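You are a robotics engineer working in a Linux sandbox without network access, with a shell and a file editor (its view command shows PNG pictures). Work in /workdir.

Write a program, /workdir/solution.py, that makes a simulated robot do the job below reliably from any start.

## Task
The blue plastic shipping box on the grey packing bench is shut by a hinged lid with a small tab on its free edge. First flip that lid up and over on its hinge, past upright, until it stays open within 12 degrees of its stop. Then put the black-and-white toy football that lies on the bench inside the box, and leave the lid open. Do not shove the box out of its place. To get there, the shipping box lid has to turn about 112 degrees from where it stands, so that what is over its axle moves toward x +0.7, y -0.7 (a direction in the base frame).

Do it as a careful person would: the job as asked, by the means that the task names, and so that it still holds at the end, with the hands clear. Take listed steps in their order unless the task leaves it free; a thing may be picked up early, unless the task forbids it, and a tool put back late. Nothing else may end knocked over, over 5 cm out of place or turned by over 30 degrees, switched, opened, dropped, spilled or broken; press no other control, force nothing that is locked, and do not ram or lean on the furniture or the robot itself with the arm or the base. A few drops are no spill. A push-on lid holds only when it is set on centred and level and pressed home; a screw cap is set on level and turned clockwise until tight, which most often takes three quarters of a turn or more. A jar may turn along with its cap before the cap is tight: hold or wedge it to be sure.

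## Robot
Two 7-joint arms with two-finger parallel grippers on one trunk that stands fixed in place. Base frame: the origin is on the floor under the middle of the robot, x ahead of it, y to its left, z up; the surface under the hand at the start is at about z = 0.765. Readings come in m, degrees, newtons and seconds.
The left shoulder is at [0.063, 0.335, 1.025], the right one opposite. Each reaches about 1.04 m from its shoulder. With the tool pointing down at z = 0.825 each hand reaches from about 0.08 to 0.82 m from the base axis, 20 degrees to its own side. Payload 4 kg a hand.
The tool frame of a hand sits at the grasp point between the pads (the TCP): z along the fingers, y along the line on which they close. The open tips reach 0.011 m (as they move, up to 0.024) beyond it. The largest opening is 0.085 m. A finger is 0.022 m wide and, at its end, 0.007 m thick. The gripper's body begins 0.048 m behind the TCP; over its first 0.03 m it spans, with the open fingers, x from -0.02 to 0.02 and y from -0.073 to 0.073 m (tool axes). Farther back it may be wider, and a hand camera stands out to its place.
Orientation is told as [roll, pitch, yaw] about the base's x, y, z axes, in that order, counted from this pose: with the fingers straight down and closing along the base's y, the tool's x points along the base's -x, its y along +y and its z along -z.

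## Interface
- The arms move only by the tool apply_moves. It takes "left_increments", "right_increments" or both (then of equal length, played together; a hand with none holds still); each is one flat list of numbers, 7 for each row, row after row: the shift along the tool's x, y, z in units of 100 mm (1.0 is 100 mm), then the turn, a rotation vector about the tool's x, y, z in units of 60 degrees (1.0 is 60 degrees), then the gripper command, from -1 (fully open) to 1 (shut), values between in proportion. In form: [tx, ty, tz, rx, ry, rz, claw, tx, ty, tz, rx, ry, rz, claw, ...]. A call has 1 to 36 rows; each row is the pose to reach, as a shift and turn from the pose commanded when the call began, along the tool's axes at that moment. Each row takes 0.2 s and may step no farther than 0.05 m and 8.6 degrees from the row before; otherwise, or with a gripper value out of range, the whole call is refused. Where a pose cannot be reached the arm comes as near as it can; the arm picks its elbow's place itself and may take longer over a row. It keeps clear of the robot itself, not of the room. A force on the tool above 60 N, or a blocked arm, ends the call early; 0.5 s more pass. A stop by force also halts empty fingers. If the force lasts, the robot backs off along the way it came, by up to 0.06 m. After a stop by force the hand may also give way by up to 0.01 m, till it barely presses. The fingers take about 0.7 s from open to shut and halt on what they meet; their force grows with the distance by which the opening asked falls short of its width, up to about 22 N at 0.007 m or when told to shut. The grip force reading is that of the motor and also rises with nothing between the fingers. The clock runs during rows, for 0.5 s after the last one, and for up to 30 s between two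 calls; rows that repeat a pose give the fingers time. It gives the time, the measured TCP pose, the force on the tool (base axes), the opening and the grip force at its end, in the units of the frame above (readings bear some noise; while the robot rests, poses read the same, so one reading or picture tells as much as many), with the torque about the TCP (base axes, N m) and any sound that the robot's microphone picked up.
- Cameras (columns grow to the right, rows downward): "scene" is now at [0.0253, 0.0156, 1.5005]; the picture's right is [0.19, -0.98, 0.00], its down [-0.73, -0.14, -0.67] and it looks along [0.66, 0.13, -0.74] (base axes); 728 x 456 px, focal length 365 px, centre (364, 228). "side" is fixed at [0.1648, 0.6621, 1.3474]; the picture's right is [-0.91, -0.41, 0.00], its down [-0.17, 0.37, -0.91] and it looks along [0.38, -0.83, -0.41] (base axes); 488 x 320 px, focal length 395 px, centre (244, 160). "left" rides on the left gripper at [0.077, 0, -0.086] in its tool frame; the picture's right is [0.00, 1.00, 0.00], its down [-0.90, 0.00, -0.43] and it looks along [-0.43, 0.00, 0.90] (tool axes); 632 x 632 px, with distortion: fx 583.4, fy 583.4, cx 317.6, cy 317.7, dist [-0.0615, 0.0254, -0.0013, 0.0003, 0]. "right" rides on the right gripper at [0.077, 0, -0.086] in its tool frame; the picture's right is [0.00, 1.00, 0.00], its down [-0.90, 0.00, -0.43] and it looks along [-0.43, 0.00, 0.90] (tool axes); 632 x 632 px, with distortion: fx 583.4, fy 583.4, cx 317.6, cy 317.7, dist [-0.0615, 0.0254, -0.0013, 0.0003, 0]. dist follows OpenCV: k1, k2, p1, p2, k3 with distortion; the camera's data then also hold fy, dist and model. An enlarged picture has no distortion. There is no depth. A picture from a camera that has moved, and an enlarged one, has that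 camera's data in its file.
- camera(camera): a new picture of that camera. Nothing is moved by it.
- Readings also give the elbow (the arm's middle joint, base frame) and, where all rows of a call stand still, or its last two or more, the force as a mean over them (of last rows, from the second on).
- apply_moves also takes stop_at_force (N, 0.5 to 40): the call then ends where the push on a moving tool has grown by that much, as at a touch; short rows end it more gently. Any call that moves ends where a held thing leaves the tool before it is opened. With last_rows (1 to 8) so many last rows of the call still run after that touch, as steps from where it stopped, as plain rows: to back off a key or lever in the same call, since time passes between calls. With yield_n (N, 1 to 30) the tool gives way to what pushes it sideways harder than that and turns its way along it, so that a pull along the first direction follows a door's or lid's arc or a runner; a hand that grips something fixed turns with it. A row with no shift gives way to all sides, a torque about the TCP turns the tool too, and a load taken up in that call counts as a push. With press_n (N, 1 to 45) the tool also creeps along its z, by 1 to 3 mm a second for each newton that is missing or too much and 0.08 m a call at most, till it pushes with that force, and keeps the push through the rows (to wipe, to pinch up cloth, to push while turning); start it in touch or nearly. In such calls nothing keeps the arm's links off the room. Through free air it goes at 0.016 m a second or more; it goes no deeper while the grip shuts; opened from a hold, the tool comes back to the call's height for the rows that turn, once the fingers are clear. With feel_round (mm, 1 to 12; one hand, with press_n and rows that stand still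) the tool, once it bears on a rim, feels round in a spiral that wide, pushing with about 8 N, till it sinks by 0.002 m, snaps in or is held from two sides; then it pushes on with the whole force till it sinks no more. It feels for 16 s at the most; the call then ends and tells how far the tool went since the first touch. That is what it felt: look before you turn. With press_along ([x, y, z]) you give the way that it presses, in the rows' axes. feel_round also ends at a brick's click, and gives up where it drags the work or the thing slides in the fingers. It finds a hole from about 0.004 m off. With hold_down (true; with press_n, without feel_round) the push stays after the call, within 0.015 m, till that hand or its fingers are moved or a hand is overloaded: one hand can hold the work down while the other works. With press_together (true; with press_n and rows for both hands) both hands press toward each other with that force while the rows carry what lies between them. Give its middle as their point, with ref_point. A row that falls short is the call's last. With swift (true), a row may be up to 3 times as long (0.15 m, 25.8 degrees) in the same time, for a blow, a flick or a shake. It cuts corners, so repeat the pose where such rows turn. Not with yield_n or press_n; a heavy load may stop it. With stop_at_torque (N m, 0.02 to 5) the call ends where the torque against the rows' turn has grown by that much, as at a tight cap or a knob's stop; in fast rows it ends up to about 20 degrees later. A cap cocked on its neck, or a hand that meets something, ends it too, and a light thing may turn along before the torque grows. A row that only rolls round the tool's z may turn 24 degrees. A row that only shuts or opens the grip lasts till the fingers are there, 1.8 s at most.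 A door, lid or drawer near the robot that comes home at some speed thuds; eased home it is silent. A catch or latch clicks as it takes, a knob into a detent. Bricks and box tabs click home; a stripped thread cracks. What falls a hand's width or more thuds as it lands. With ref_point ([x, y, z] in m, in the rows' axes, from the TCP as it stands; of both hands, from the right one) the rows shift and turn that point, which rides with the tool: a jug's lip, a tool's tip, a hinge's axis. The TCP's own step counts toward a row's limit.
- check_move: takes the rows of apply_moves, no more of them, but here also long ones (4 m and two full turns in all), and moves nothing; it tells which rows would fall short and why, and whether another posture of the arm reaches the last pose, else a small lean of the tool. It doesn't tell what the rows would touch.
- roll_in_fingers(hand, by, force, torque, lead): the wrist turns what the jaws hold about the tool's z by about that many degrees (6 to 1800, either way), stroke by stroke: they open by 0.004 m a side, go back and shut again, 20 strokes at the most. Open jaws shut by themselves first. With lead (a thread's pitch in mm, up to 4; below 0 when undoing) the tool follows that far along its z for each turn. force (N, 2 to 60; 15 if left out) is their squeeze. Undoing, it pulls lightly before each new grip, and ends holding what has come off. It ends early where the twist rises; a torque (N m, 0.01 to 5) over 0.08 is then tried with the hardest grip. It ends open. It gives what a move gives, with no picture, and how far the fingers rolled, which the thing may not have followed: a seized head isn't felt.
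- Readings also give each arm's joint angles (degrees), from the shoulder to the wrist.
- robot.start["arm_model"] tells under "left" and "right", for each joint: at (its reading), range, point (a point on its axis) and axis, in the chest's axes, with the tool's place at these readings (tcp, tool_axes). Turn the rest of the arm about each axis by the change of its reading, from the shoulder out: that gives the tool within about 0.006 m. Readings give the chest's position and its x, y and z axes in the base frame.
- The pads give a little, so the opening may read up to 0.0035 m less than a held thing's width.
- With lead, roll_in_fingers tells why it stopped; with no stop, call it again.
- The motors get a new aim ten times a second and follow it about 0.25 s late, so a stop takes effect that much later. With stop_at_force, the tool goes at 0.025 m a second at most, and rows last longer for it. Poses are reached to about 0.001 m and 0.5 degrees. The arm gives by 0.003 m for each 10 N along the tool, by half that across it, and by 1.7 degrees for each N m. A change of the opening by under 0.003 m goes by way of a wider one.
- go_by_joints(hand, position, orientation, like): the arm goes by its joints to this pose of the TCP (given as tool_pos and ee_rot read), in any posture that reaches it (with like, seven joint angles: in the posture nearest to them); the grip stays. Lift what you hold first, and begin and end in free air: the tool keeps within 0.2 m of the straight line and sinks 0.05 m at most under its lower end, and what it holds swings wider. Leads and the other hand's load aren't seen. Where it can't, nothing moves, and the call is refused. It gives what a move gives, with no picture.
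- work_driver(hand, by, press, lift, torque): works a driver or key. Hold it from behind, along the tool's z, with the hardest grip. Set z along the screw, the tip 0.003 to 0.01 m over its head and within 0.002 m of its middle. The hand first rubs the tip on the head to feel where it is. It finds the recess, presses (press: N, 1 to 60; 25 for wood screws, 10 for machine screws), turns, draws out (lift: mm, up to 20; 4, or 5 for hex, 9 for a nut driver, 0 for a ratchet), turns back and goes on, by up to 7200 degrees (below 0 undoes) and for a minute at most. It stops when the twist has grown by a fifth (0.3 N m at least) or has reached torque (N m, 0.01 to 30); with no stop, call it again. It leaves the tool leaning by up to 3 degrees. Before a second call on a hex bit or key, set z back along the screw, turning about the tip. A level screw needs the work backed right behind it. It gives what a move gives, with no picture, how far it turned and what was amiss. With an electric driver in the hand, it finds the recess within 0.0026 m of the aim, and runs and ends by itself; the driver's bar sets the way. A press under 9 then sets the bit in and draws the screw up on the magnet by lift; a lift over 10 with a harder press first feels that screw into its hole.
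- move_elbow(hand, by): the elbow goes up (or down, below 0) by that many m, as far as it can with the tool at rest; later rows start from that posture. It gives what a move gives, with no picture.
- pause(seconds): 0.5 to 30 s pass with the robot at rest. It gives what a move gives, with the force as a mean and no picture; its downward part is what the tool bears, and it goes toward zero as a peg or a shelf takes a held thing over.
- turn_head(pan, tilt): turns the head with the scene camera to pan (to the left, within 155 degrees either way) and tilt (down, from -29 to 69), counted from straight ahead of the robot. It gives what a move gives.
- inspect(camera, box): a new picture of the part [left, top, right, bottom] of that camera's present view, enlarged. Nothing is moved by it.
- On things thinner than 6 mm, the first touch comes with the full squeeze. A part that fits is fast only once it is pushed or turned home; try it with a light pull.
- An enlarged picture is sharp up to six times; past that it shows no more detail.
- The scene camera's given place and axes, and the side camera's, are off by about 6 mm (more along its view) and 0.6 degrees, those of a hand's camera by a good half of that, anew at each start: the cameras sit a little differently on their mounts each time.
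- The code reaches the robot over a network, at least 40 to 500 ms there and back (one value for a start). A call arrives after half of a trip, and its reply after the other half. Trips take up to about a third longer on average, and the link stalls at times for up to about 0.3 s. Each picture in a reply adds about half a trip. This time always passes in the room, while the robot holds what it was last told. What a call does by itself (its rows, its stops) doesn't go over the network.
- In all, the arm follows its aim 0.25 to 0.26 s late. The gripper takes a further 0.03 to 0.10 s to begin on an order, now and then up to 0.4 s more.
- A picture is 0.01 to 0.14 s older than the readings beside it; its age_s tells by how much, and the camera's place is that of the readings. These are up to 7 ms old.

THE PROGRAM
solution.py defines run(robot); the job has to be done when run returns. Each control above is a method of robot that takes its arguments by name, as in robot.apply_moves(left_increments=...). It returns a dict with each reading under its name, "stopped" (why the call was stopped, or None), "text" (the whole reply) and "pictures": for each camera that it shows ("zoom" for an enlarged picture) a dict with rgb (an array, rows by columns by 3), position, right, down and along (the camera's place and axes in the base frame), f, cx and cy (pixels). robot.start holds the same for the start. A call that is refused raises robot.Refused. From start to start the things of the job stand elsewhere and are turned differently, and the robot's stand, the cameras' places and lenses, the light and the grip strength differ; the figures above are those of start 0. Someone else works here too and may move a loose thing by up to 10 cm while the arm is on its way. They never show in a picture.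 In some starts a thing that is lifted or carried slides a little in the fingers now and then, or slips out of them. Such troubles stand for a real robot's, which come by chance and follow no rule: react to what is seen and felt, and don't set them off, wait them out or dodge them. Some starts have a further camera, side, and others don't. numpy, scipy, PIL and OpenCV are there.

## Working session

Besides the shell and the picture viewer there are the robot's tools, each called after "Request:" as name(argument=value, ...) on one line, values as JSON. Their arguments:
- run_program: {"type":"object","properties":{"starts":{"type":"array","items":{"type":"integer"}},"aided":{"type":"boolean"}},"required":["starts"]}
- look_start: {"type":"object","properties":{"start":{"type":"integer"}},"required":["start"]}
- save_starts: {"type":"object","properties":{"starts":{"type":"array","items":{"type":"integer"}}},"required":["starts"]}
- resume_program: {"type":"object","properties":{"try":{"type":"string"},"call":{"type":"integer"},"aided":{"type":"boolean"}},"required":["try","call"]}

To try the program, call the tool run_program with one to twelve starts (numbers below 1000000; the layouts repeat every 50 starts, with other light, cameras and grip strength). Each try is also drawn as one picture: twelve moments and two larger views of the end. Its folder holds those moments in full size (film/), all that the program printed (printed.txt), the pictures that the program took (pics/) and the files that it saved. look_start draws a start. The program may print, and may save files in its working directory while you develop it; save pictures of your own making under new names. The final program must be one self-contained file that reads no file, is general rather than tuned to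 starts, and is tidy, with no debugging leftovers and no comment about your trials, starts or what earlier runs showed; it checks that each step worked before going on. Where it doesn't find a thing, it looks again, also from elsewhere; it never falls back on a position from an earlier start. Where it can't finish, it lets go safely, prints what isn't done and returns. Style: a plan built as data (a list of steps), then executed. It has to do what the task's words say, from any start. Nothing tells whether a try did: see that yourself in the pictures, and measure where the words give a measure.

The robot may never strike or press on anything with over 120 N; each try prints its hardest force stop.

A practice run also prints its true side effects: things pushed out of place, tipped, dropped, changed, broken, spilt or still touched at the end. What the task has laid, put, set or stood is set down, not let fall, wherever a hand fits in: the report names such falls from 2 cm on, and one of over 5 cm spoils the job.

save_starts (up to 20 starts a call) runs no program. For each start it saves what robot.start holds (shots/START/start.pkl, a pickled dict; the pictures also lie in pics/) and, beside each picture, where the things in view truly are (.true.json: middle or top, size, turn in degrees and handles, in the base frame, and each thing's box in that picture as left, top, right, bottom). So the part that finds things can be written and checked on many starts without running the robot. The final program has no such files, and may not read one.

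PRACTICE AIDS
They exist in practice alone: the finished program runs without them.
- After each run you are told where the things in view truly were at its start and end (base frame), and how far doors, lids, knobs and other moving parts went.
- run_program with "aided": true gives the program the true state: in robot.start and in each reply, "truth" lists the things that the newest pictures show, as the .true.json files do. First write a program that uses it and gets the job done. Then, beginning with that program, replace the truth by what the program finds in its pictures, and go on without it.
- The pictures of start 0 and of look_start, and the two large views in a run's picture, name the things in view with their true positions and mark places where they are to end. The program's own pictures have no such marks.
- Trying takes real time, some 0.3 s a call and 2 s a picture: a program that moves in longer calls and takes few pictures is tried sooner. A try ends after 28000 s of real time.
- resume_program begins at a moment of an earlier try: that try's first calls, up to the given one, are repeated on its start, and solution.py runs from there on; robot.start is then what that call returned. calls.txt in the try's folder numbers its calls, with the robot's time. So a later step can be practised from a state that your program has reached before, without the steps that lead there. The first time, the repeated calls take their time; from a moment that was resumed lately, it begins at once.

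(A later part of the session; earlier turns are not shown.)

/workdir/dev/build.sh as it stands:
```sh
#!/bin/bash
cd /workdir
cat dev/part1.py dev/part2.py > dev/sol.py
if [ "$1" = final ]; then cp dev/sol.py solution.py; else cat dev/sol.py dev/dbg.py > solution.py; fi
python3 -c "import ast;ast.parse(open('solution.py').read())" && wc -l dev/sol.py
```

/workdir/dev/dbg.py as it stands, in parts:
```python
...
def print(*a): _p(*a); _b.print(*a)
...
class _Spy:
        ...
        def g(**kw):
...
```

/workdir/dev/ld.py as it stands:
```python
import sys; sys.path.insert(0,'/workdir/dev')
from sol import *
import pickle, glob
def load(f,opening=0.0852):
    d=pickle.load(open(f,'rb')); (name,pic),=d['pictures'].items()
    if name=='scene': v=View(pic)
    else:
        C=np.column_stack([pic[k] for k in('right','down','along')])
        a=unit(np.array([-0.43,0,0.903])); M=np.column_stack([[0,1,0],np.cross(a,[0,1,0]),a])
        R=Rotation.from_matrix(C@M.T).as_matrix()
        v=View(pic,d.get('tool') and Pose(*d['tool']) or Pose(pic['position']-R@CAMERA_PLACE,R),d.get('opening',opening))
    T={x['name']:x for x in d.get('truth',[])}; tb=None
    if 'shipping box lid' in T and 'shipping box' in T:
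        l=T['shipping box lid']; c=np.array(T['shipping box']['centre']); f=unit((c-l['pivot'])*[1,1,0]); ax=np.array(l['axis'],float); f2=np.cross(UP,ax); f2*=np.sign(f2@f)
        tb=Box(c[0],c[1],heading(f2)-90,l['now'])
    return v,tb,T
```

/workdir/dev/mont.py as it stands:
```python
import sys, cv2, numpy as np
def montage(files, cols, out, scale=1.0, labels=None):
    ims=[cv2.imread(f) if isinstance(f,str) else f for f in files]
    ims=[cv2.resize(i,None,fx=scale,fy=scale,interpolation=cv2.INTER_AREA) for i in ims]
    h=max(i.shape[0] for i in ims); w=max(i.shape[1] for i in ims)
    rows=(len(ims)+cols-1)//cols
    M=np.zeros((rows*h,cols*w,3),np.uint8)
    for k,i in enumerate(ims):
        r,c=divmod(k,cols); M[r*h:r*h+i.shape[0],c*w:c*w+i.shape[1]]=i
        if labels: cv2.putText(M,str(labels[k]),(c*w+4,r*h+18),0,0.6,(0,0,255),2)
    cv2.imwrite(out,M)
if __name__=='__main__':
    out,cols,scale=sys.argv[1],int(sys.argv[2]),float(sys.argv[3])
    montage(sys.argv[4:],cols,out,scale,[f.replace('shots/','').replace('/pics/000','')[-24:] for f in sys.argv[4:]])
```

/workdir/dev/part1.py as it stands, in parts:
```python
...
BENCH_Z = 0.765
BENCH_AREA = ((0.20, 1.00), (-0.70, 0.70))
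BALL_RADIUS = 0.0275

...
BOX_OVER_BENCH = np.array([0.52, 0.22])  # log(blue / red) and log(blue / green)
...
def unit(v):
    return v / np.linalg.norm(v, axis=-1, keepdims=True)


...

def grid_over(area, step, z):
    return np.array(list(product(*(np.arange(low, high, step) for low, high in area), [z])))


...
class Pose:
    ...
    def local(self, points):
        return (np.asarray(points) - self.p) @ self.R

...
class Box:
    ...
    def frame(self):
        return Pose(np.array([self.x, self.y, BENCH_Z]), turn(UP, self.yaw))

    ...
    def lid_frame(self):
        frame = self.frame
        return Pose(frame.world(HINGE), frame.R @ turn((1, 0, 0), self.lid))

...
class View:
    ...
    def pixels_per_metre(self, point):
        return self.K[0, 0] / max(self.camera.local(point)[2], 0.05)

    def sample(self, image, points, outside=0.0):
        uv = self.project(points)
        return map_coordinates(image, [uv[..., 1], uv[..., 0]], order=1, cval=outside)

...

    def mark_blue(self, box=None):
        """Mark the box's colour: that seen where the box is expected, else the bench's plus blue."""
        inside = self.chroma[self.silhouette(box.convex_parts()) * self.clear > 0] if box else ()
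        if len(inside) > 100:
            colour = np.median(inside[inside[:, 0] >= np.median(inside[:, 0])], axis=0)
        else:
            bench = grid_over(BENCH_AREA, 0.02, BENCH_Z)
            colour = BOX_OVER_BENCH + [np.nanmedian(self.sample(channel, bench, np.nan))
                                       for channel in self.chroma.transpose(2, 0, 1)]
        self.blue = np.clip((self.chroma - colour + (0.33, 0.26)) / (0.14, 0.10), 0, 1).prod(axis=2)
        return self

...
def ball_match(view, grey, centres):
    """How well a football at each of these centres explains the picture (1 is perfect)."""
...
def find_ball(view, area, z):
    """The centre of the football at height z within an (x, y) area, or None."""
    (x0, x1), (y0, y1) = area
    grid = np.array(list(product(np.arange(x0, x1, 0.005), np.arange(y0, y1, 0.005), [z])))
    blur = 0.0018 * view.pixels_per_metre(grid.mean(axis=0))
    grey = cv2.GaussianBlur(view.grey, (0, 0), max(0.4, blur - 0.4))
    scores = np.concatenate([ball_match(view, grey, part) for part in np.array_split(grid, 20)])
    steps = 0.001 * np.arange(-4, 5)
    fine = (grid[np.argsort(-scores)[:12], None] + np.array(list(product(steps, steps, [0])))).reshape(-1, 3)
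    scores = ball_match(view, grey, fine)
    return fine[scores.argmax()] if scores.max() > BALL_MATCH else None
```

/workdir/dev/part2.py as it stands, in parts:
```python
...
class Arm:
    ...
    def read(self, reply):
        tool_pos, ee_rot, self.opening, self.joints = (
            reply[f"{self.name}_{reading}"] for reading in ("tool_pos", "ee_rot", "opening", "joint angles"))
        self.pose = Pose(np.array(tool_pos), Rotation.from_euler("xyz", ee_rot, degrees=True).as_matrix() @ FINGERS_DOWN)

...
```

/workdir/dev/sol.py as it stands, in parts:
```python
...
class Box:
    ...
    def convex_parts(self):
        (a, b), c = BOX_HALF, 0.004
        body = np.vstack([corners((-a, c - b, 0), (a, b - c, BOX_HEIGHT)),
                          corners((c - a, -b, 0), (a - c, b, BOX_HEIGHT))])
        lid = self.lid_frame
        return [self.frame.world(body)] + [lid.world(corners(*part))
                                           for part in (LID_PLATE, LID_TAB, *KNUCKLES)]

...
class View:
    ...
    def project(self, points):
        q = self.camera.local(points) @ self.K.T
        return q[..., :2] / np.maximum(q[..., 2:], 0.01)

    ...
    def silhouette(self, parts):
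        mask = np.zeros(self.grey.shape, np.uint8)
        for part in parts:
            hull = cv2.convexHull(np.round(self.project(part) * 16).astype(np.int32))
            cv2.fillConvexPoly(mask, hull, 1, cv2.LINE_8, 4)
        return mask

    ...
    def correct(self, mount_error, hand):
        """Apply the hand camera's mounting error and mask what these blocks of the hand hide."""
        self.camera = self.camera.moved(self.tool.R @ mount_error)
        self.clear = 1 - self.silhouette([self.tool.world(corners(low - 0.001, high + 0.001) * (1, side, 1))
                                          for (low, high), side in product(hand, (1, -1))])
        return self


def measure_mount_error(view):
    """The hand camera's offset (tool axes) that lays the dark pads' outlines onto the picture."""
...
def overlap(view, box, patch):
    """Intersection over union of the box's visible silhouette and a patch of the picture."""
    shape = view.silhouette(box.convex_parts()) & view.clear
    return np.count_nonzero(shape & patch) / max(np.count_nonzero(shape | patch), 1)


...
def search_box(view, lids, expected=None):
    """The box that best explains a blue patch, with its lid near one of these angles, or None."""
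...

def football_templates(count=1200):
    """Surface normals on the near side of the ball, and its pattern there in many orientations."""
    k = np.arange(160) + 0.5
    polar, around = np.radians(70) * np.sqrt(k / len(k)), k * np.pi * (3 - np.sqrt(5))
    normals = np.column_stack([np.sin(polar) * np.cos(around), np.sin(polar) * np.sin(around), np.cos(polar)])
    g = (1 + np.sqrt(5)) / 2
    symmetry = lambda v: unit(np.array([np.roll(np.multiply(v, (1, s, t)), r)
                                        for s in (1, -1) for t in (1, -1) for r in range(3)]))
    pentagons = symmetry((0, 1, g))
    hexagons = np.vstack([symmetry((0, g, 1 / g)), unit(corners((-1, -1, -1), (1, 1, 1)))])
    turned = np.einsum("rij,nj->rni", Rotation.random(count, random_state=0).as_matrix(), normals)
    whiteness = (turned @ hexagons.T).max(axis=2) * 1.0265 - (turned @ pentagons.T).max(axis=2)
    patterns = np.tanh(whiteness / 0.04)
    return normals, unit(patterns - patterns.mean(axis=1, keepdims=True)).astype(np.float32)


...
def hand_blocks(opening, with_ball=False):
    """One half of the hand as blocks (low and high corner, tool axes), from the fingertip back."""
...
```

```bash
cd /workdir; show(){ echo "### $1"; grep -B$2 -A$3 "Could not" runs/015_start$1/log.txt | cut -c1-230 | head -$4; }; show 11 9 22 45; show 6 5 12 30; show 7 22 3 30; show 12 5 3 30
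```

```text
### 11
    #14 camera left TRUE box(0.408,-0.094,88.3,lid -0.0) ball [0.683, -0.284, 0.792]
    fit Box(0.4092,-0.0928,88.3,lid 0.0) mismatch 0.0000
    #15 t=42.4 left 4 rows -> [0.3144, -0.0902, 0.8632] rpy [-0.3, 10.0, 178.2] open 0.0663 grip 0.1 F [0.9, -0.6, 0.5] J [38, 41, -43, 97, 45, 56, -98]  
    #16 t=44.2 left 4 rows -> [0.3143, -0.0904, 0.8634] rpy [-0.3, 9.9, 178.2] open 0.0601 grip 11.7 F [-0.1, -0.5, 0.4] J [38, 41, -43, 97, 45, 56, -98]  
   box Box(0.4089,-0.0928,88.3,lid 0.0) ball [ 0.694  -0.292   0.7925] cpu 4.2
== raise the lid t=44.2
    #17 t=54.3 left 36 rows -> [0.4431, -0.094, 1.024] rpy [-0.3, 9.9, 178.1] open 0.0571 grip 0.1 F [-0.3, 0.1, 0.1] J [29, 40, -48, 65, 38, 83, -71] 
      STOP stopped in row 33 (left hand): the held thing left the tool; the commanded pose is now the measured one 
   box Box(0.4089,-0.0928,88.3,lid 0.0) ball [ 0.694  -0.292   0.7925] cpu 0.0
Could not raise the lid: the lid did not come along.
    #18 t=56.1 left 4 rows -> [0.4431, -0.094, 1.0239] rpy [-0.3, 9.9, 178.1] open 0.0705 grip 0.1 F [-0.6, -0.7, -0.2] J [29, 40, -48, 65, 38, 83, -71]  
    #19 t=58.5 left 8 rows -> [0.2972, -0.0885, 0.965] rpy [0.1, 10.1, 178.2] open 0.0705 grip 0.0 F [0.7, -0.5, -0.3] J [36, 32, -48, 91, 36, 68, -91]  
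    #20 t=60.4 left 4 rows -> [0.2975, -0.0886, 0.9652] rpy [0.1, 10.0, 178.2] open 0.0851 grip 0.1 F [0.9, 0.7, 0.3] J [36, 32, -48, 91, 36, 68, -91]  
== measure the box t=60.4
    #22 t=62.7 left 6 rows -> [0.4275, -0.0683, 1.1399] rpy [4.0, 14.2, -170.7] open 0.0851 grip 0.1 F [0.4, -0.5, 0.5] J [30, 30, -47, 59, 35, 92, -77]  
    went to a place to look from: left cost 0 lean 15 margin 0.073 
    #23 camera left TRUE box(0.406,-0.093,88.3,lid 81.8) ball [0.683, -0.284, 0.792]
   box Box(0.4089,-0.0928,88.3,lid 0.0) ball [ 0.694  -0.292   0.7925] cpu 1.3
Could not measure the box: the box is not where it was.
== find the box t=62.7
    #24 t=69.8 left 19 rows -> [0.2987, 0.6591, 1.1202] rpy [0.2, 0.2, -126.1] open 0.0851 grip 0.1 F [0.2, 0.1, 0.3] J [-52, 12, 3, 79, -1, 89, 1]  
    #25 t=71.6 joints left -> [0.2998, 0.6602, 1.1203] J [-52.3, 12.7, 2.7, 78.3, -0.9, 88.9, 1.1] None
    #27 camera scene TRUE box(0.406,-0.093,88.3,lid 81.8) ball [0.683, -0.284, 0.792]
   box Box(0.4109,-0.0938,87.6,lid 83.3) ball [ 0.694  -0.292   0.7925] cpu 1.6
== measure the box t=72.9
    #29 t=80.7 left 19 rows -> [0.4312, -0.0712, 1.1836] rpy [4.0, 14.2, -170.3] open 0.0851 grip 0.1 F [0.3, 0.8, -0.4] J [34, 32, -46, 48, 36, 100, -74]  
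    went to a place to look from: left cost 0 lean 15 margin 0.056 
    #30 camera left TRUE box(0.406,-0.093,88.3,lid 81.8) ball [0.683, -0.284, 0.792]
   box Box(0.4109,-0.0938,87.6,lid 83.3) ball [ 0.694  -0.292   0.7925] cpu 1.4
Could not measure the box: the box is not where it was.
== find the box t=80.7
    #31 t=87.2 left 19 rows -> [0.2999, 0.6616, 1.1194] rpy [-0.2, -0.5, -126.0] open 0.0851 grip 0.1 F [-0.3, 0.6, -0.4] J [-55, 13, -1, 78, 0, 90, 0]  
    #32 t=89.0 joints left -> [0.2997, 0.6599, 1.1203] J [-55.2, 12.9, -1.3, 78.2, 0.3, 89.0, -0.1] None
    #34 camera scene TRUE box(0.406,-0.093,88.3,lid 81.8) ball [0.683, -0.284, 0.792]
   box Box(0.4106,-0.0938,87.7,lid 83.3) ball [ 0.694  -0.292   0.7925] cpu 1.5
== measure the box t=90.3
    #36 t=97.2 left 19 rows -> [0.4317, -0.0715, 1.1832] rpy [3.6, 14.4, -170.3] open 0.0851 grip 0.1 F [0.9, 1.1, 0.3] J [34, 32, -47, 47, 38, 101, -74]  
    went to a place to look from: left cost 0 lean 15 margin 0.056 
    #37 camera left TRUE box(0.406,-0.093,88.3,lid 81.8) ball [0.683, -0.284, 0.792]
   box Box(0.4106,-0.0938,87.7,lid 83.3) ball [ 0.694  -0.292   0.7925] cpu 1.5
Could not measure the box: the box is not where it was.
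== find the box t=97.2
    #38 t=104.4 left 19 rows -> [0.3007, 0.6602, 1.1204] rpy [0.1, 0.2, -126.2] open 0.0851 grip 0.1 F [0.1, 0.3, 0.7] J [-54, 13, 0, 78, 0, 89, 0]  
    #39 t=106.3 joints left -> [0.2997, 0.66, 1.1203] J [-54.2, 12.7, 0.1, 78.3, -0.1, 88.9, 0.5] None
    #41 camera scene TRUE box(0.406,-0.093,88.3,lid 81.8) ball [0.683, -0.284, 0.792]
### 6
   box Box(0.5214,0.1579,-175.7,lid 0.0) ball [ 0.791  -0.065   0.7925] cpu 1.5
== raise the lid t=38.3
    #17 t=49.2 left 36 rows -> [0.5186, 0.2192, 1.0301] rpy [-0.3, 0.1, -85.4] open 0.0586 grip 0.0 F [0.1, 0.0, 0.6] J [2, 25, -18, 79, 8, 78, -115] 
      STOP stopped in row 36 (left hand): the held thing left the tool; the commanded pose is now the measured one 
   box Box(0.5214,0.1579,-175.7,lid 0.0) ball [ 0.791  -0.065   0.7925] cpu 0.0
Could not raise the lid: the lid did not come along.
    #18 t=50.7 left 4 rows -> [0.5185, 0.2191, 1.0301] rpy [-0.4, 0.1, -85.4] open 0.0703 grip 0.0 F [-0.1, -0.3, 0.3] J [2, 25, -18, 79, 8, 78, -115]  
    #19 t=53.1 left 9 rows -> [0.5257, 0.0641, 0.9681] rpy [0.0, 0.2, -85.4] open 0.0703 grip 0.1 F [-0.3, -1.0, 0.0] J [20, 36, -18, 73, 11, 73, -132]  
    #20 t=54.6 left 4 rows -> [0.5252, 0.0646, 0.968] rpy [-0.1, -0.3, -85.5] open 0.0856 grip 0.1 F [-0.3, 0.7, 0.5] J [19, 36, -18, 73, 11, 73, -132]  
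== measure the box t=54.6
    #22 t=57.3 left 10 rows -> [0.5273, 0.1875, 1.1389] rpy [4.3, 14.4, -140.5] open 0.0856 grip 0.0 F [0.1, -0.7, 0.7] J [6, 18, -27, 72, 20, 83, -70]  
    went to a place to look from: left cost 0 lean 15 margin 0.055 
    #23 camera left TRUE box(0.524,0.152,4.6,lid 92.7) ball [0.791, -0.072, 0.792]
   box Box(0.5242,0.1519,-173.8,lid 92.2) ball [ 0.791  -0.065   0.7925] cpu 0.4
== see the lid stand t=57.3
    #25 t=58.8 left 2 rows -> [0.5297, 0.183, 1.1832] rpy [4.3, 14.4, -140.9] open 0.0856 grip 0.0 F [0.2, -0.5, -0.1] J [6, 19, -29, 62, 22, 92, -69]  
    went to a place to look from: left cost 0 lean 15 margin 0.058 
    #26 camera left TRUE box(0.524,0.152,4.6,lid 92.7) ball [0.791, -0.072, 0.792]
### 7
    #21 t=57.7 left 4 rows -> [0.5519, 0.1188, 1.0802] rpy [0.2, 0.0, -142.4] open 0.0852 grip 0.0 F [-0.2, -0.5, 0.5] J [8, 35, -34, 56, 19, 93, -73]  
   box Box(0.5041,0.0811,127.8,lid 86.0) ball [ 0.685  -0.393   0.7925] cpu 0.0
== see the lid stand t=57.7
    #23 t=59.5 left 4 rows -> [0.5125, 0.1069, 1.1854] rpy [3.8, 14.6, -149.6] open 0.0852 grip 0.1 F [0.1, -0.8, -0.2] J [13, 23, -36, 58, 26, 95, -72]  
    went to a place to look from: left cost 0 lean 15 margin 0.062 
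    #24 camera left TRUE box(0.508,0.085,127.7,lid 85.2) ball [0.688, -0.381, 0.792]
   box Box(0.4986,0.0738,128.2,lid 88.1) ball [ 0.685  -0.393   0.7925] cpu 1.4
== push the lid to its stop t=59.5
    #26 t=62.9 left 3 rows -> [0.518, 0.0907, 1.093] rpy [-0.1, 0.0, -143.0] open 0.0852 grip 0.0 F [0.0, 0.2, -0.4] J [11, 32, -34, 59, 18, 94, -76]  
    went to the raised lid: left cost 0 lean 0 margin 0.074 
    #27 t=65.0 left 4 rows -> [0.518, 0.0907, 1.0929] rpy [-0.1, -0.1, -143.0] open 0.0 grip 23.5 F [-0.1, -0.2, 0.3] J [11, 32, -34, 59, 18, 94, -76]  
    #28 t=68.4 left 8 rows -> [0.5186, 0.0902, 1.0225] rpy [-0.1, -0.1, -143.0] open 0.0 grip 23.6 F [-0.2, 0.5, 0.4] J [9, 34, -35, 70, 19, 82, -79]  
    #29 t=73.2 left 16 rows -> [0.5948, 0.1491, 1.0235] rpy [-0.1, -0.1, -143.0] open 0.0 grip 23.7 F [-1.2, -0.4, -0.1] J [4, 40, -32, 58, 20, 87, -68]  
    #30 t=74.9 left 5 rows -> [0.5184, 0.0884, 1.0209] rpy [0.0, 0.1, -143.0] open 0.0 grip 23.9 F [0.6, 1.1, 0.2] J [9, 34, -34, 70, 19, 81, -79]  
    #31 t=76.3 left 4 rows -> [0.5166, 0.0885, 1.0927] rpy [0.0, -0.1, -143.0] open 0.0 grip 23.7 F [0.3, -0.3, 0.7] J [10, 33, -36, 59, 18, 94, -77]  
    #32 t=78.6 left 4 rows -> [0.5166, 0.0885, 1.0925] rpy [-0.1, -0.1, -143.0] open 0.0849 grip 0.1 F [-0.2, -0.7, -0.1] J [10, 33, -36, 59, 18, 94, -77]  
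   box Box(0.4986,0.0738,128.2,lid 111.0) ball [ 0.685  -0.393   0.7925] cpu 0.4
== see the lid stay open t=78.6
    #34 t=80.2 left 4 rows -> [0.5091, 0.1007, 1.1845] rpy [4.0, 14.2, -150.7] open 0.0849 grip 0.1 F [0.3, 0.7, -1.0] J [14, 23, -35, 58, 26, 94, -71]  
    went to a place to look from: left cost 0 lean 15 margin 0.062 
    #35 camera left TRUE box(0.508,0.085,127.7,lid 105.5) ball [0.688, -0.381, 0.792]
   box Box(0.5095,0.0826,127.7,lid 104.8) ball [ 0.685  -0.393   0.7925] cpu 1.4
Could not see the lid stay open: the check after it failed.
== measure the box t=80.2
    #37 t=82.8 left 1 rows -> [0.5192, 0.1088, 1.184] rpy [4.2, 14.6, -149.1] open 0.0849 grip 0.2 F [0.5, 0.7, -0.5] J [13, 23, -34, 58, 26, 94, -71]  
    went to a place to look from: left cost 0 lean 15 margin 0.063 
### 12
    #21 t=56.3 left 4 rows -> [0.628, 0.1999, 1.0841] rpy [0.3, 25.2, 120.7] open 0.0848 grip 0.1 F [0.3, 0.4, -0.1] J [-31, 44, -74, 68, 30, 73, 28]  
   box Box(0.6593,0.1392,-149.9,lid 86.0) ball [0.455  0.257  0.7925] cpu 0.0
== see the lid stand t=56.3
    #23 t=58.8 left 5 rows -> [0.5861, 0.1199, 1.1786] rpy [-15.8, 25.7, 128.4] open 0.0848 grip 0.1 F [0.1, 0.3, 1.0] J [-18, 25, -67, 73, 36, 70, 2]  
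   box Box(0.6593,0.1392,-149.9,lid 86.0) ball [0.455  0.257  0.7925] cpu 0.1
Could not see the lid stand: the hand was stopped on its way to a place to look from.
== measure the box t=58.8
    #25 t=60.6 left 1 rows -> [0.5798, 0.1137, 1.1744] rpy [-16.2, 26.0, 128.2] open 0.0848 grip 0.2 F [-0.2, -0.6, -0.2] J [-18, 24, -67, 75, 36, 68, 1]  
    went to a place to look from: left cost 2 lean 30 margin 0.049 
```

```bash
cd /workdir; grep -B7 "football has been" runs/015_start3/log.txt | cut -c1-200; cd dev; cat > t14.py <<'E'
from ld import *
import sol, sys
from mont import montage
ims=[]
for f in sys.argv[1:]:
    v,tb,T=load(f); e,c=measure_mount_error(v); v.correct(e,hand_blocks(v.opening)[:-4]); print(f,e.round(4),round(c,2),np.round([tb.x,tb.y,tb.yaw,tb.lid],3))
    _a=sol.agreement
    def ag(view,box,slack):
        r=_a(view,box,slack); print('   ',np.round([box.x,box.y,box.yaw,box.lid],3),round(r,2),round(overlap(view,box,(view.blue>0.5).astype(np.uint8)&view.clear),2)); return r
    sol.agreement=ag
    b=search_box(v,(0,80,105),replace(tb,x=tb.x+0.004,lid=tb.lid and tb.lid+2)); sol.agreement=_a
    im=v.rgb.astype(np.uint8)[...,::-1].copy(); cs,_=cv2.findContours(v.silhouette(tb.convex_parts()),cv2.RETR_LIST,1); cv2.drawContours(im,cs,-1,(0,0,255),1)
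    ims+=[im,cv2.cvtColor((255*v.blue*v.clear).astype(np.uint8),cv2.COLOR_GRAY2BGR)]
montage(ims,4,'m1.png',0.5)
E
python3 t14.py ../runs/015_start11/cam030.pkl ../runs/015_start7/cam024.pkl
```

```text
    #50 camera left TRUE box(0.544,0.379,34.0,lid 109.0) ball [0.37, 0.063, 0.792]
    #51 t=114.4 left 4 rows -> [0.3592, 0.0857, 0.9188] rpy [4.8, 8.5, 138.5] open 0.0746 grip 0.1 F [-0.6, 0.7, 0.6] J [4, 19, -39, 116, 10, 41, -6]  
    #52 t=118.2 left 8 rows -> [0.3608, 0.0736, 0.8474] rpy [4.9, 8.5, 138.5] open 0.0746 grip 0.0 F [-0.6, -1.0, 0.8] J [13, 28, -31, 120, 18, 28, -13]  
    #53 camera left TRUE box(0.544,0.379,34.0,lid 109.0) ball [0.37, 0.063, 0.792]
    #54 t=122.2 left 6 rows -> [0.3666, 0.0633, 0.7935] rpy [4.9, 8.5, 138.5] open 0.0746 grip 0.0 F [0.4, 0.1, -0.2] J [20, 35, -23, 121, 23, 19, -18]  
    #55 camera left TRUE box(0.544,0.379,34.0,lid 109.0) ball [0.37, 0.063, 0.792]
   box Box(0.5438,0.3816,33.8,lid 109.1) ball [0.37   0.062  0.7925] cpu 0.4
Could not grasp the football: the football has been moved.
--
    #63 camera left TRUE box(0.544,0.379,34.0,lid 109.0) ball [0.37, 0.063, 0.792]
    #64 t=136.6 left 4 rows -> [0.3575, 0.0826, 0.9194] rpy [5.2, 8.5, 138.3] open 0.0749 grip 0.0 F [0.8, -0.8, -0.9] J [4, 19, -38, 116, 9, 41, -4]  
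    #65 t=140.4 left 8 rows -> [0.3633, 0.072, 0.8485] rpy [5.3, 8.5, 138.3] open 0.0749 grip 0.0 F [-0.9, -0.7, -1.0] J [12, 28, -32, 120, 18, 29, -12]  
    #66 camera left TRUE box(0.544,0.379,34.0,lid 109.0) ball [0.37, 0.063, 0.792]
    #67 t=144.4 left 6 rows -> [0.3666, 0.0626, 0.7938] rpy [5.3, 8.5, 138.2] open 0.0749 grip 0.3 F [0.7, 0.2, -0.5] J [19, 35, -24, 121, 23, 20, -17]  
    #68 camera left TRUE box(0.544,0.379,34.0,lid 109.0) ball [0.37, 0.063, 0.792]
   box Box(0.5438,0.3816,33.8,lid 109.1) ball [0.369  0.062  0.7925] cpu 0.4
Could not grasp the football: the football has been moved.
../runs/015_start11/cam030.pkl [-0.0004  0.0014  0.0019] 0.6 [ 0.406 -0.093 88.282 81.8  ]
    [ 0.408 -0.092 90.412  0.   ] 0.58 0.82
    [ 0.394 -0.089 80.973 82.849] 0.51 0.8
    [ 4.0100e-01 -9.1000e-02  9.4300e+01  8.8658e+01] 0.47 0.81
    [ 0.396 -0.091 86.741 85.288] 0.55 0.85
../runs/015_start7/cam024.pkl [ 0.001  -0.0021 -0.0014] 0.49 [ 5.08000e-01  8.50000e-02 -2.32326e+02  8.52000e+01]
    [ 5.11000e-01  8.30000e-02 -2.32245e+02  0.00000e+00] 0.51 0.83
    [ 5.02000e-01  7.30000e-02 -2.33037e+02  5.32810e+01] 0.26 0.75
    [ 4.97000e-01  7.40000e-02 -2.32239e+02  9.03550e+01] 0.81 0.88
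    [ 4.97000e-01  7.40000e-02 -2.32242e+02  9.03480e+01] 0.81 0.88
```

View /workdir/dev/m1.png

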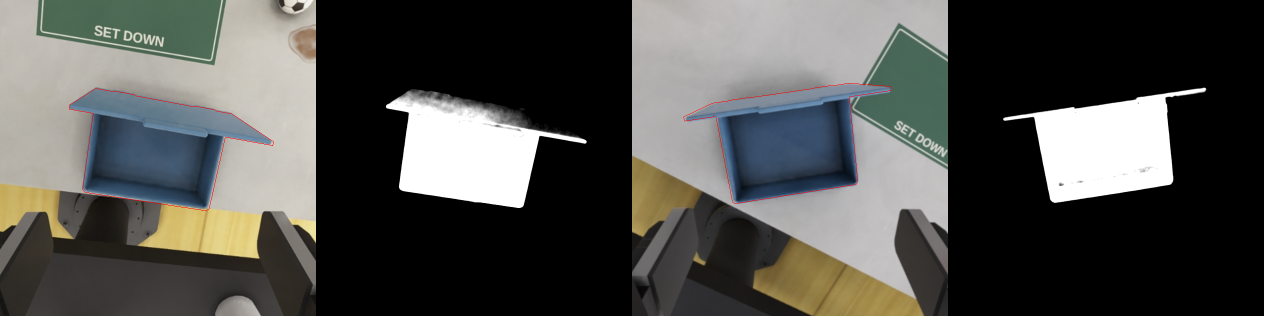

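```bash
cd /workdir/dev; cat > t15.py <<'E'
from ld import *
import sys
def er(m): return cv2.erode(m,np.ones((7,7)))>0
for run in sys.argv[1:]:
  print(run)
  for f in sorted(glob.glob(run+'/cam*.pkl')):
    v,tb,T=load(f)
    if v.tool is None or tb is None: continue
    v.correct(np.zeros(3),hand_blocks(v.opening)[:-4])
    P=tb.convex_parts(); lid=v.silhouette(P[1:2])&v.clear; body=v.silhouette(P[:1])&v.clear&(1-lid)
    if lid.sum()+body.sum()<8000: continue
    bench=grid_over(BENCH_AREA,0.02,BENCH_Z); bc=[np.nanmedian(v.sample(c,bench,np.nan)) for c in v.chroma.transpose(2,0,1)]
    q=lambda m: np.round(np.percentile(v.chroma[er(m)],[5,50],axis=0).T.ravel(),2) if er(m).sum()>50 else None
    ang=np.degrees(np.arcsin(unit(tb.lid_frame.local(v.camera.p)-[0,0.08,0])[2]))
    print('  ',f[-7:-4],f'lid{tb.lid:4.0f} ang{ang:4.0f} d{np.linalg.norm(v.camera.p-tb.frame.p):.2f} bench',np.round(bc,2),'lid',q(lid),'body',q(body))
E
python3 t15.py ../runs/015_start7 ../runs/015_start3 ../runs/015_start14 ../runs/014_start4 2>/dev/null
```

```text
../runs/015_start7
   007 lid  -0 ang  80 d0.48 bench [-0.01  0.  ] lid [0.5  0.52 0.21 0.22] body None
   010 lid  -0 ang  85 d0.29 bench [-0.01  0.  ] lid [0.49 0.51 0.21 0.22] body None
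   012 lid  -0 ang  83 d0.23 bench [-0.01  0.  ] lid [0.49 0.52 0.21 0.22] body None
   014 lid  -0 ang  81 d0.19 bench [0.   0.03] lid [0.5  0.54 0.22 0.23] body None
   024 lid  85 ang   4 d0.53 bench [-0.01 -0.  ] lid [0.11 0.18 0.06 0.09] body [0.48 0.61 0.23 0.3 ]
   035 lid 106 ang -21 d0.52 bench [-0.01 -0.  ] lid [0.33 0.55 0.16 0.24] body [0.46 0.58 0.23 0.28]
   038 lid 106 ang -19 d0.53 bench [-0.01 -0.  ] lid [0.32 0.55 0.15 0.24] body [0.47 0.59 0.24 0.29]
   041 lid 106 ang -19 d0.53 bench [-0.01 -0.  ] lid [0.33 0.55 0.16 0.24] body [0.47 0.59 0.24 0.29]
   052 lid 112 ang -27 d0.53 bench [-0.01 -0.  ] lid [0.38 0.55 0.18 0.24] body [0.47 0.58 0.24 0.29]
   070 lid 112 ang -66 d0.23 bench [0.25 0.13] lid None body [0.01 0.63 0.   0.3 ]
   079 lid 112 ang -46 d0.53 bench [ 0.   -0.01] lid [0.5  0.56 0.21 0.23] body [0.05 0.54 0.03 0.26]
   082 lid 112 ang -39 d0.38 bench [ 0.01 -0.  ] lid [0.57 0.59 0.23 0.24] body [0.1  0.56 0.05 0.27]
../runs/015_start3
   007 lid  -0 ang  78 d0.48 bench [-0.15 -0.13] lid [0.39 0.41 0.11 0.12] body None
   010 lid  -0 ang  86 d0.29 bench [-0.16 -0.13] lid [0.37 0.41 0.11 0.12] body None
   012 lid  -0 ang  71 d0.23 bench [-0.16 -0.12] lid [0.39 0.42 0.11 0.13] body None
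   016 lid  -0 ang  76 d0.49 bench [-0.15 -0.12] lid [0.4  0.41 0.12 0.13] body [0.3  0.37 0.09 0.11]
   019 lid  -0 ang  85 d0.29 bench [-0.16 -0.13] lid [0.38 0.41 0.11 0.12] body None
   021 lid  -0 ang  83 d0.23 bench [-0.16 -0.13] lid [0.38 0.42 0.11 0.13] body None
   023 lid  -0 ang  81 d0.19 bench [-0.15 -0.12] lid [0.37 0.42 0.11 0.13] body None
   033 lid  87 ang   3 d0.53 bench [-0.15 -0.12] lid [-0.14  0.39 -0.12  0.12] body [0.38 0.46 0.13 0.16]
   044 lid 109 ang -24 d0.53 bench [-0.15 -0.12] lid [0.36 0.41 0.1  0.12] body [0.35 0.43 0.12 0.15]
   086 lid 109 ang -65 d0.23 bench [-0.07 -0.07] lid None body [-0.14  0.45 -0.11  0.16]
   095 lid 109 ang -24 d0.53 bench [-0.15 -0.12] lid [0.36 0.42 0.1  0.13] body [-0.12  0.42 -0.11  0.14]
   098 lid 109 ang -36 d0.38 bench [-0.15 -0.12] lid [-0.04  0.45 -0.06  0.14] body [-0.1   0.42 -0.1   0.14]
../runs/015_start14
   007 lid  -0 ang  81 d0.48 bench [-0.08 -0.06] lid [0.42 0.44 0.16 0.17] body None
   010 lid  -0 ang  68 d0.31 bench [-0.07 -0.06] lid [0.39 0.42 0.15 0.16] body [0.31 0.38 0.13 0.15]
   012 lid  -0 ang  66 d0.25 bench [-0.05 -0.04] lid [0.39 0.42 0.14 0.15] body None
   014 lid  -0 ang  66 d0.21 bench [0.41 0.15] lid [0.39 0.42 0.14 0.16] body None
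   024 lid  86 ang -12 d0.53 bench [-0.07 -0.06] lid [0.37 0.5  0.14 0.18] body [0.35 0.44 0.16 0.2 ]
   035 lid 112 ang -42 d0.53 bench [-0.07 -0.06] lid [0.35 0.41 0.14 0.15] body [0.34 0.44 0.15 0.2 ]
   051 lid 112 ang -62 d0.24 bench [0.48 0.2 ] lid None body [-0.14  0.52 -0.1   0.22]
   060 lid 112 ang -42 d0.53 bench [-0.07 -0.06] lid [0.35 0.41 0.14 0.15] body [-0.06  0.41 -0.05  0.18]
   063 lid 112 ang -52 d0.39 bench [ 0.09 -0.05] lid [0.34 0.39 0.13 0.15] body [-0.05  0.41 -0.04  0.18]
../runs/014_start4
   007 lid  -0 ang  69 d0.48 bench [-0.13 -0.08] lid [0.34 0.36 0.13 0.14] body [0.28 0.37 0.12 0.14]
   010 lid  -0 ang  81 d0.27 bench [0.32 0.13] lid [0.32 0.35 0.13 0.14] body None
   012 lid  -0 ang  82 d0.24 bench [-0.12 -0.07] lid [0.33 0.37 0.13 0.14] body None
   014 lid  -0 ang  67 d0.22 bench [-0.14 -0.08] lid [0.36 0.39 0.15 0.17] body None
   024 lid 107 ang -14 d0.52 bench [-0.13 -0.07] lid [0.31 0.43 0.12 0.18] body [0.31 0.42 0.13 0.2 ]
   040 lid 107 ang -63 d0.25 bench [0.34 0.16] lid [0.44 0.47 0.19 0.2 ] body [-0.3   0.38 -0.17  0.18]
   049 lid 107 ang -14 d0.52 bench [-0.13 -0.07] lid [0.25 0.41 0.1  0.17] body [-0.11  0.4  -0.07  0.19]
   052 lid 107 ang -40 d0.39 bench [-0.11 -0.07] lid [0.39 0.46 0.16 0.19] body [-0.13  0.37 -0.08  0.18]
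```

```bash
cd /workdir; python3 - <<'E'
s=open('dev/part1.py').read()
def rep(a,b,n=1):
    global s
    assert s.count(a)>=1,a
    s=s.replace(a,b)
old=s[s.index("    def mark_blue"):s.index("        self.blue = np.clip")]
rep(old,'''    def mark_blue(self, box=None):
        """Mark what is bluer than the bench. Close up, the box itself has to tell its colour."""
        samples = np.column_stack([self.sample(channel, BENCH_MIDDLE, np.nan) for channel in self.chroma.transpose(2, 0, 1)])
        samples = samples[np.isfinite(samples[:, 0])]
        colour = BOX_OVER_BENCH + (np.median(samples, axis=0) if len(samples) else 0)
        inside = self.chroma[self.silhouette(box.convex_parts()) * self.clear > 0] if box else ()
        if len(inside) > 100:
            deepest = np.median(inside[inside[:, 0] >= np.median(inside[:, 0])], axis=0)
            colour = np.clip(colour, deepest - (0.13, 0.09), deepest)
''')
rep('''def grid_over(area, step, z):
    return np.array(list(product(*(np.arange(low, high, step) for low, high in area), [z])))
''','''def grid_over(area, step, z):
    return np.array(list(product(*(np.arange(low, high, step) for low, high in area), [z])))
''')
rep("self.sample(channel, BENCH_MIDDLE, np.nan) for channel in self.chroma.transpose(2, 0, 1)])","self.sample(channel, bench, np.nan) for channel in self.chroma.transpose(2, 0, 1)])")
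rep("        samples = np.column_stack(","        bench = grid_over(BENCH_MIDDLE, 0.02, BENCH_Z)\n        samples = np.column_stack(")
rep("BENCH_AREA = ((0.20, 1.00), (-0.70, 0.70))\n","BENCH_AREA = ((0.20, 1.05), (-0.70, 0.70))  # searched for the box and the ball\nBENCH_MIDDLE = ((0.38, 0.90), (-0.50, 0.60))  # shows the bench's colour\n")
rep('''    (x0, x1), (y0, y1) = area
    grid = np.array(list(product(np.arange(x0, x1, 0.005), np.arange(y0, y1, 0.005), [z])))
''','''    grid = grid_over(area, 0.005, z)
''')
open('dev/part1.py','w').write(s)
E
dev/build.sh; cd dev; python3 t14.py ../runs/015_start11/cam030.pkl ../runs/015_start7/cam024.pkl; cat > t13.py <<'E'
from ld import *
from mont import montage
import sys
ims=[]
for run in sys.argv[1:]:
  E={}
  for f in sorted(glob.glob(run+'/cam*.pkl')):
    v,tb,T=load(f)
    if v.tool is None: continue
    name=list(pickle.load(open(f,'rb'))['pictures'])[0]
    if name not in E: E[name]=measure_mount_error(v)[0]
    v.correct(E[name],hand_blocks(v.opening)[:-4])
    if 'toy football' not in T: continue
    c=np.array(T['toy football']['centre']); d=np.linalg.norm(v.camera.p-c)
    if d>0.2 or c[2]>0.8: continue
    c[2]+=0.0005
    steps=0.001*np.arange(-6,7); g=c+np.array(list(product(steps,steps,[0])))
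    blur=0.0018*v.pixels_per_metre(c); grey=cv2.GaussianBlur(v.grey,(0,0),max(0.4,blur-0.4))
    s=ball_match(v,grey,g); b=find_ball(v,[(x-0.03,x+0.03) for x in c[:2]],c[2]); print(f[-24:],f'd{d:.3f} {s.max():.2f}',(1000*(g[s.argmax()]-c)).round()[:2],None if b is None else (1000*(b-c)).round()[:2])
E
python3 t13.py ../runs/015_start{3,1,2,5,6,7,9} ../runs/013_start8 | head -40
```

```text
1011 dev/sol.py
../runs/015_start11/cam030.pkl [-0.0004  0.0014  0.0019] 0.6 [ 0.406 -0.093 88.282 81.8  ]
    [ 0.411 -0.093 88.581  0.   ] 0.72 0.88
    [ 0.405 -0.092 87.1   81.64 ] 0.85 0.93
    [ 0.405 -0.092 87.152 81.661] 0.86 0.93
    [ 0.405 -0.092 87.116 81.625] 0.85 0.93
../runs/015_start7/cam024.pkl [ 0.001  -0.0021 -0.0014] 0.49 [ 5.08000e-01  8.50000e-02 -2.32326e+02  8.52000e+01]
    [ 5.07000e-01  8.10000e-02 -2.32003e+02  0.00000e+00] 0.66 0.85
    [ 5.02000e-01  7.60000e-02 -2.32283e+02  5.37850e+01] 0.24 0.76
    [ 4.98000e-01  7.50000e-02 -2.32197e+02  8.99680e+01] 0.81 0.9
    [ 4.98000e-01  7.50000e-02 -2.32212e+02  9.00040e+01] 0.81 0.9
ns/015_start3/cam053.pkl d0.147 0.82 [-1. -2.] [-1. -2.]
ns/015_start3/cam055.pkl d0.102 0.69 [ 0. -1.] None
ns/015_start3/cam066.pkl d0.148 0.81 [-1. -2.] [-1. -2.]
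ns/015_start3/cam068.pkl d0.102 0.69 [-1. -1.] None
ns/015_start3/cam079.pkl d0.146 0.85 [-2.  0.] [-2. -0.]
ns/015_start3/cam081.pkl d0.102 0.70 [-1. -3.] None
ns/015_start1/cam044.pkl d0.161 0.90 [-1.  3.] [-1.  3.]
ns/015_start1/cam046.pkl d0.114 0.79 [1. 1.] [1. 1.]
ns/015_start2/cam044.pkl d0.159 0.87 [-3.  1.] [-3.  1.]
ns/015_start2/cam046.pkl d0.114 0.77 [-3. -1.] [-3. -1.]
ns/015_start5/cam053.pkl d0.153 0.83 [ 4. -3.] [ 4. -3.]
ns/015_start5/cam055.pkl d0.106 0.72 [ 5. -2.] [ 5. -2.]
ns/015_start6/cam046.pkl d0.169 0.79 [-1. -1.] [-1. -1.]
ns/015_start6/cam048.pkl d0.124 0.70 [ 0. -1.] [ 0. -1.]
ns/015_start7/cam063.pkl d0.160 0.89 [0. 0.] [0. 0.]
ns/015_start7/cam065.pkl d0.114 0.80 [ 0. -1.] [ 0. -1.]
ns/015_start9/cam053.pkl d0.158 0.88 [-2.  0.] [-2.  0.]
ns/015_start9/cam055.pkl d0.112 0.75 [ 2. -4.] [ 2. -4.]
ns/013_start8/cam042.pkl d0.149 0.90 [-1. -1.] [-1. -1.]
ns/013_start8/cam044.pkl d0.103 0.72 [ 2. -1.] [8. 0.]
ns/013_start8/cam055.pkl d0.149 0.91 [-1.  0.] [-1.  0.]
ns/013_start8/cam057.pkl d0.104 0.75 [ 1. -2.] [ 1. -2.]
ns/013_start8/cam068.pkl d0.149 0.90 [-1. -1.] [-1. -1.]
ns/013_start8/cam070.pkl d0.103 0.73 [ 2. -1.] [ 2. -1.]
ns/013_start8/cam081.pkl d0.149 0.90 [-1.  0.] [-1.  0.]
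ns/013_start8/cam083.pkl d0.103 0.72 [ 2. -1.] [ 9. -1.]
ns/013_start8/cam094.pkl d0.149 0.90 [1. 0.] [1. 0.]
ns/013_start8/cam096.pkl d0.104 0.73 [ 2. -2.] [9. 0.]
ns/013_start8/cam107.pkl d0.149 0.90 [1. 0.] [1. 0.]
ns/013_start8/cam109.pkl d0.104 0.72 [2. 0.] [2. 0.]
```

```bash
cd /workdir/dev; cat > t16.py <<'E'
from ld import *
import sol, inspect
src=inspect.getsource(sol.football_templates)
data=[]
for run in sorted(glob.glob('../runs/015_*'))+['../runs/013_start8']:
  E={}
  for f in sorted(glob.glob(run+'/cam*.pkl'))[:22]:
    v,tb,T=load(f)
    if 'toy football' not in T: continue
    c=np.array(T['toy football']['centre']); c[2]+=0.0005; d=np.linalg.norm(v.camera.p-c)
    if c[2]>0.8: continue
    if v.tool is not None:
        name=list(pickle.load(open(f,'rb'))['pictures'])[0]
        if name not in E: E[name]=measure_mount_error(v)[0]
        v.correct(E[name],hand_blocks(v.opening)[:-4])
        u=v.project(c)
        if d>0.45 or np.abs(u-316).max()>(260 if d<0.2 else 150): continue
    elif '004' not in f: continue
    data.append((v,c,d))
print(len(data))
for cap in (50,57,63,70):
    ns={}; exec(src.replace('radians(70)',f'radians({cap})'),vars(sol),ns); sol.BALL_NORMALS,sol.BALL_PATTERNS=ns['football_templates']()
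    out={}
    for v,c,d in data:
        k='scene' if v.tool is None else 'far' if d>0.3 else 'mid' if d>0.19 else 'near' if d>0.135 else 'in'
        steps=0.001*np.arange(-8,9)*(2 if k=='scene' else 1); g=c+np.array(list(product(steps,steps,[0])))
        grey=cv2.GaussianBlur(v.grey,(0,0),max(0.4,0.0018*v.pixels_per_metre(c)-0.4))
        s=ball_match(v,grey,g); false=0
        if k in('scene','far'):
            G=grid_over(BENCH_AREA,0.005,c[2]); G=G[np.linalg.norm(G-c,axis=1)>0.05]; false=ball_match(v,grey,G).max()
        out.setdefault(k,[]).append((s.max(),false,1000*np.linalg.norm(g[s.argmax()]-c)))
    print(cap,*[f"| {k} n{len(a)} min {np.min(a,0)[0]:.2f} med {np.median(a,0)[0]:.2f} false {np.max(a,0)[1]:.2f} err {np.mean(a,0)[2]:.1f}/{np.max(a,0)[2]:.0f}" for k,a in out.items()])
E
python3 t16.py
```

```text
90
50 | scene n13 min 0.94 med 0.96 false 0.73 err 10.4/18 | far n27 min 0.91 med 0.95 false 0.68 err 2.9/7 | mid n17 min 0.90 med 0.96 false 0.00 err 3.8/6 | near n17 min 0.86 med 0.93 false 0.00 err 2.8/5 | in n16 min 0.81 med 0.88 false 0.00 err 2.5/7
57 | scene n13 min 0.92 med 0.94 false 0.66 err 9.4/18 | far n27 min 0.88 med 0.93 false 0.65 err 2.7/6 | mid n17 min 0.90 med 0.95 false 0.00 err 2.7/5 | near n17 min 0.85 med 0.92 false 0.00 err 2.2/6 | in n16 min 0.78 med 0.84 false 0.00 err 1.8/4
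63 | scene n13 min 0.91 med 0.94 false 0.61 err 9.2/16 | far n27 min 0.82 med 0.91 false 0.60 err 2.4/4 | mid n17 min 0.89 med 0.93 false 0.00 err 2.6/4 | near n17 min 0.84 med 0.91 false 0.00 err 1.9/4 | in n16 min 0.74 med 0.80 false 0.00 err 2.2/4
70 | scene n13 min 0.87 med 0.92 false 0.60 err 8.9/16 | far n27 min 0.76 med 0.89 false 0.54 err 2.2/6 | mid n17 min 0.86 med 0.91 false 0.00 err 2.4/4 | near n17 min 0.79 med 0.88 false 0.00 err 1.9/5 | in n16 min 0.69 med 0.73 false 0.00 err 2.5/8
```

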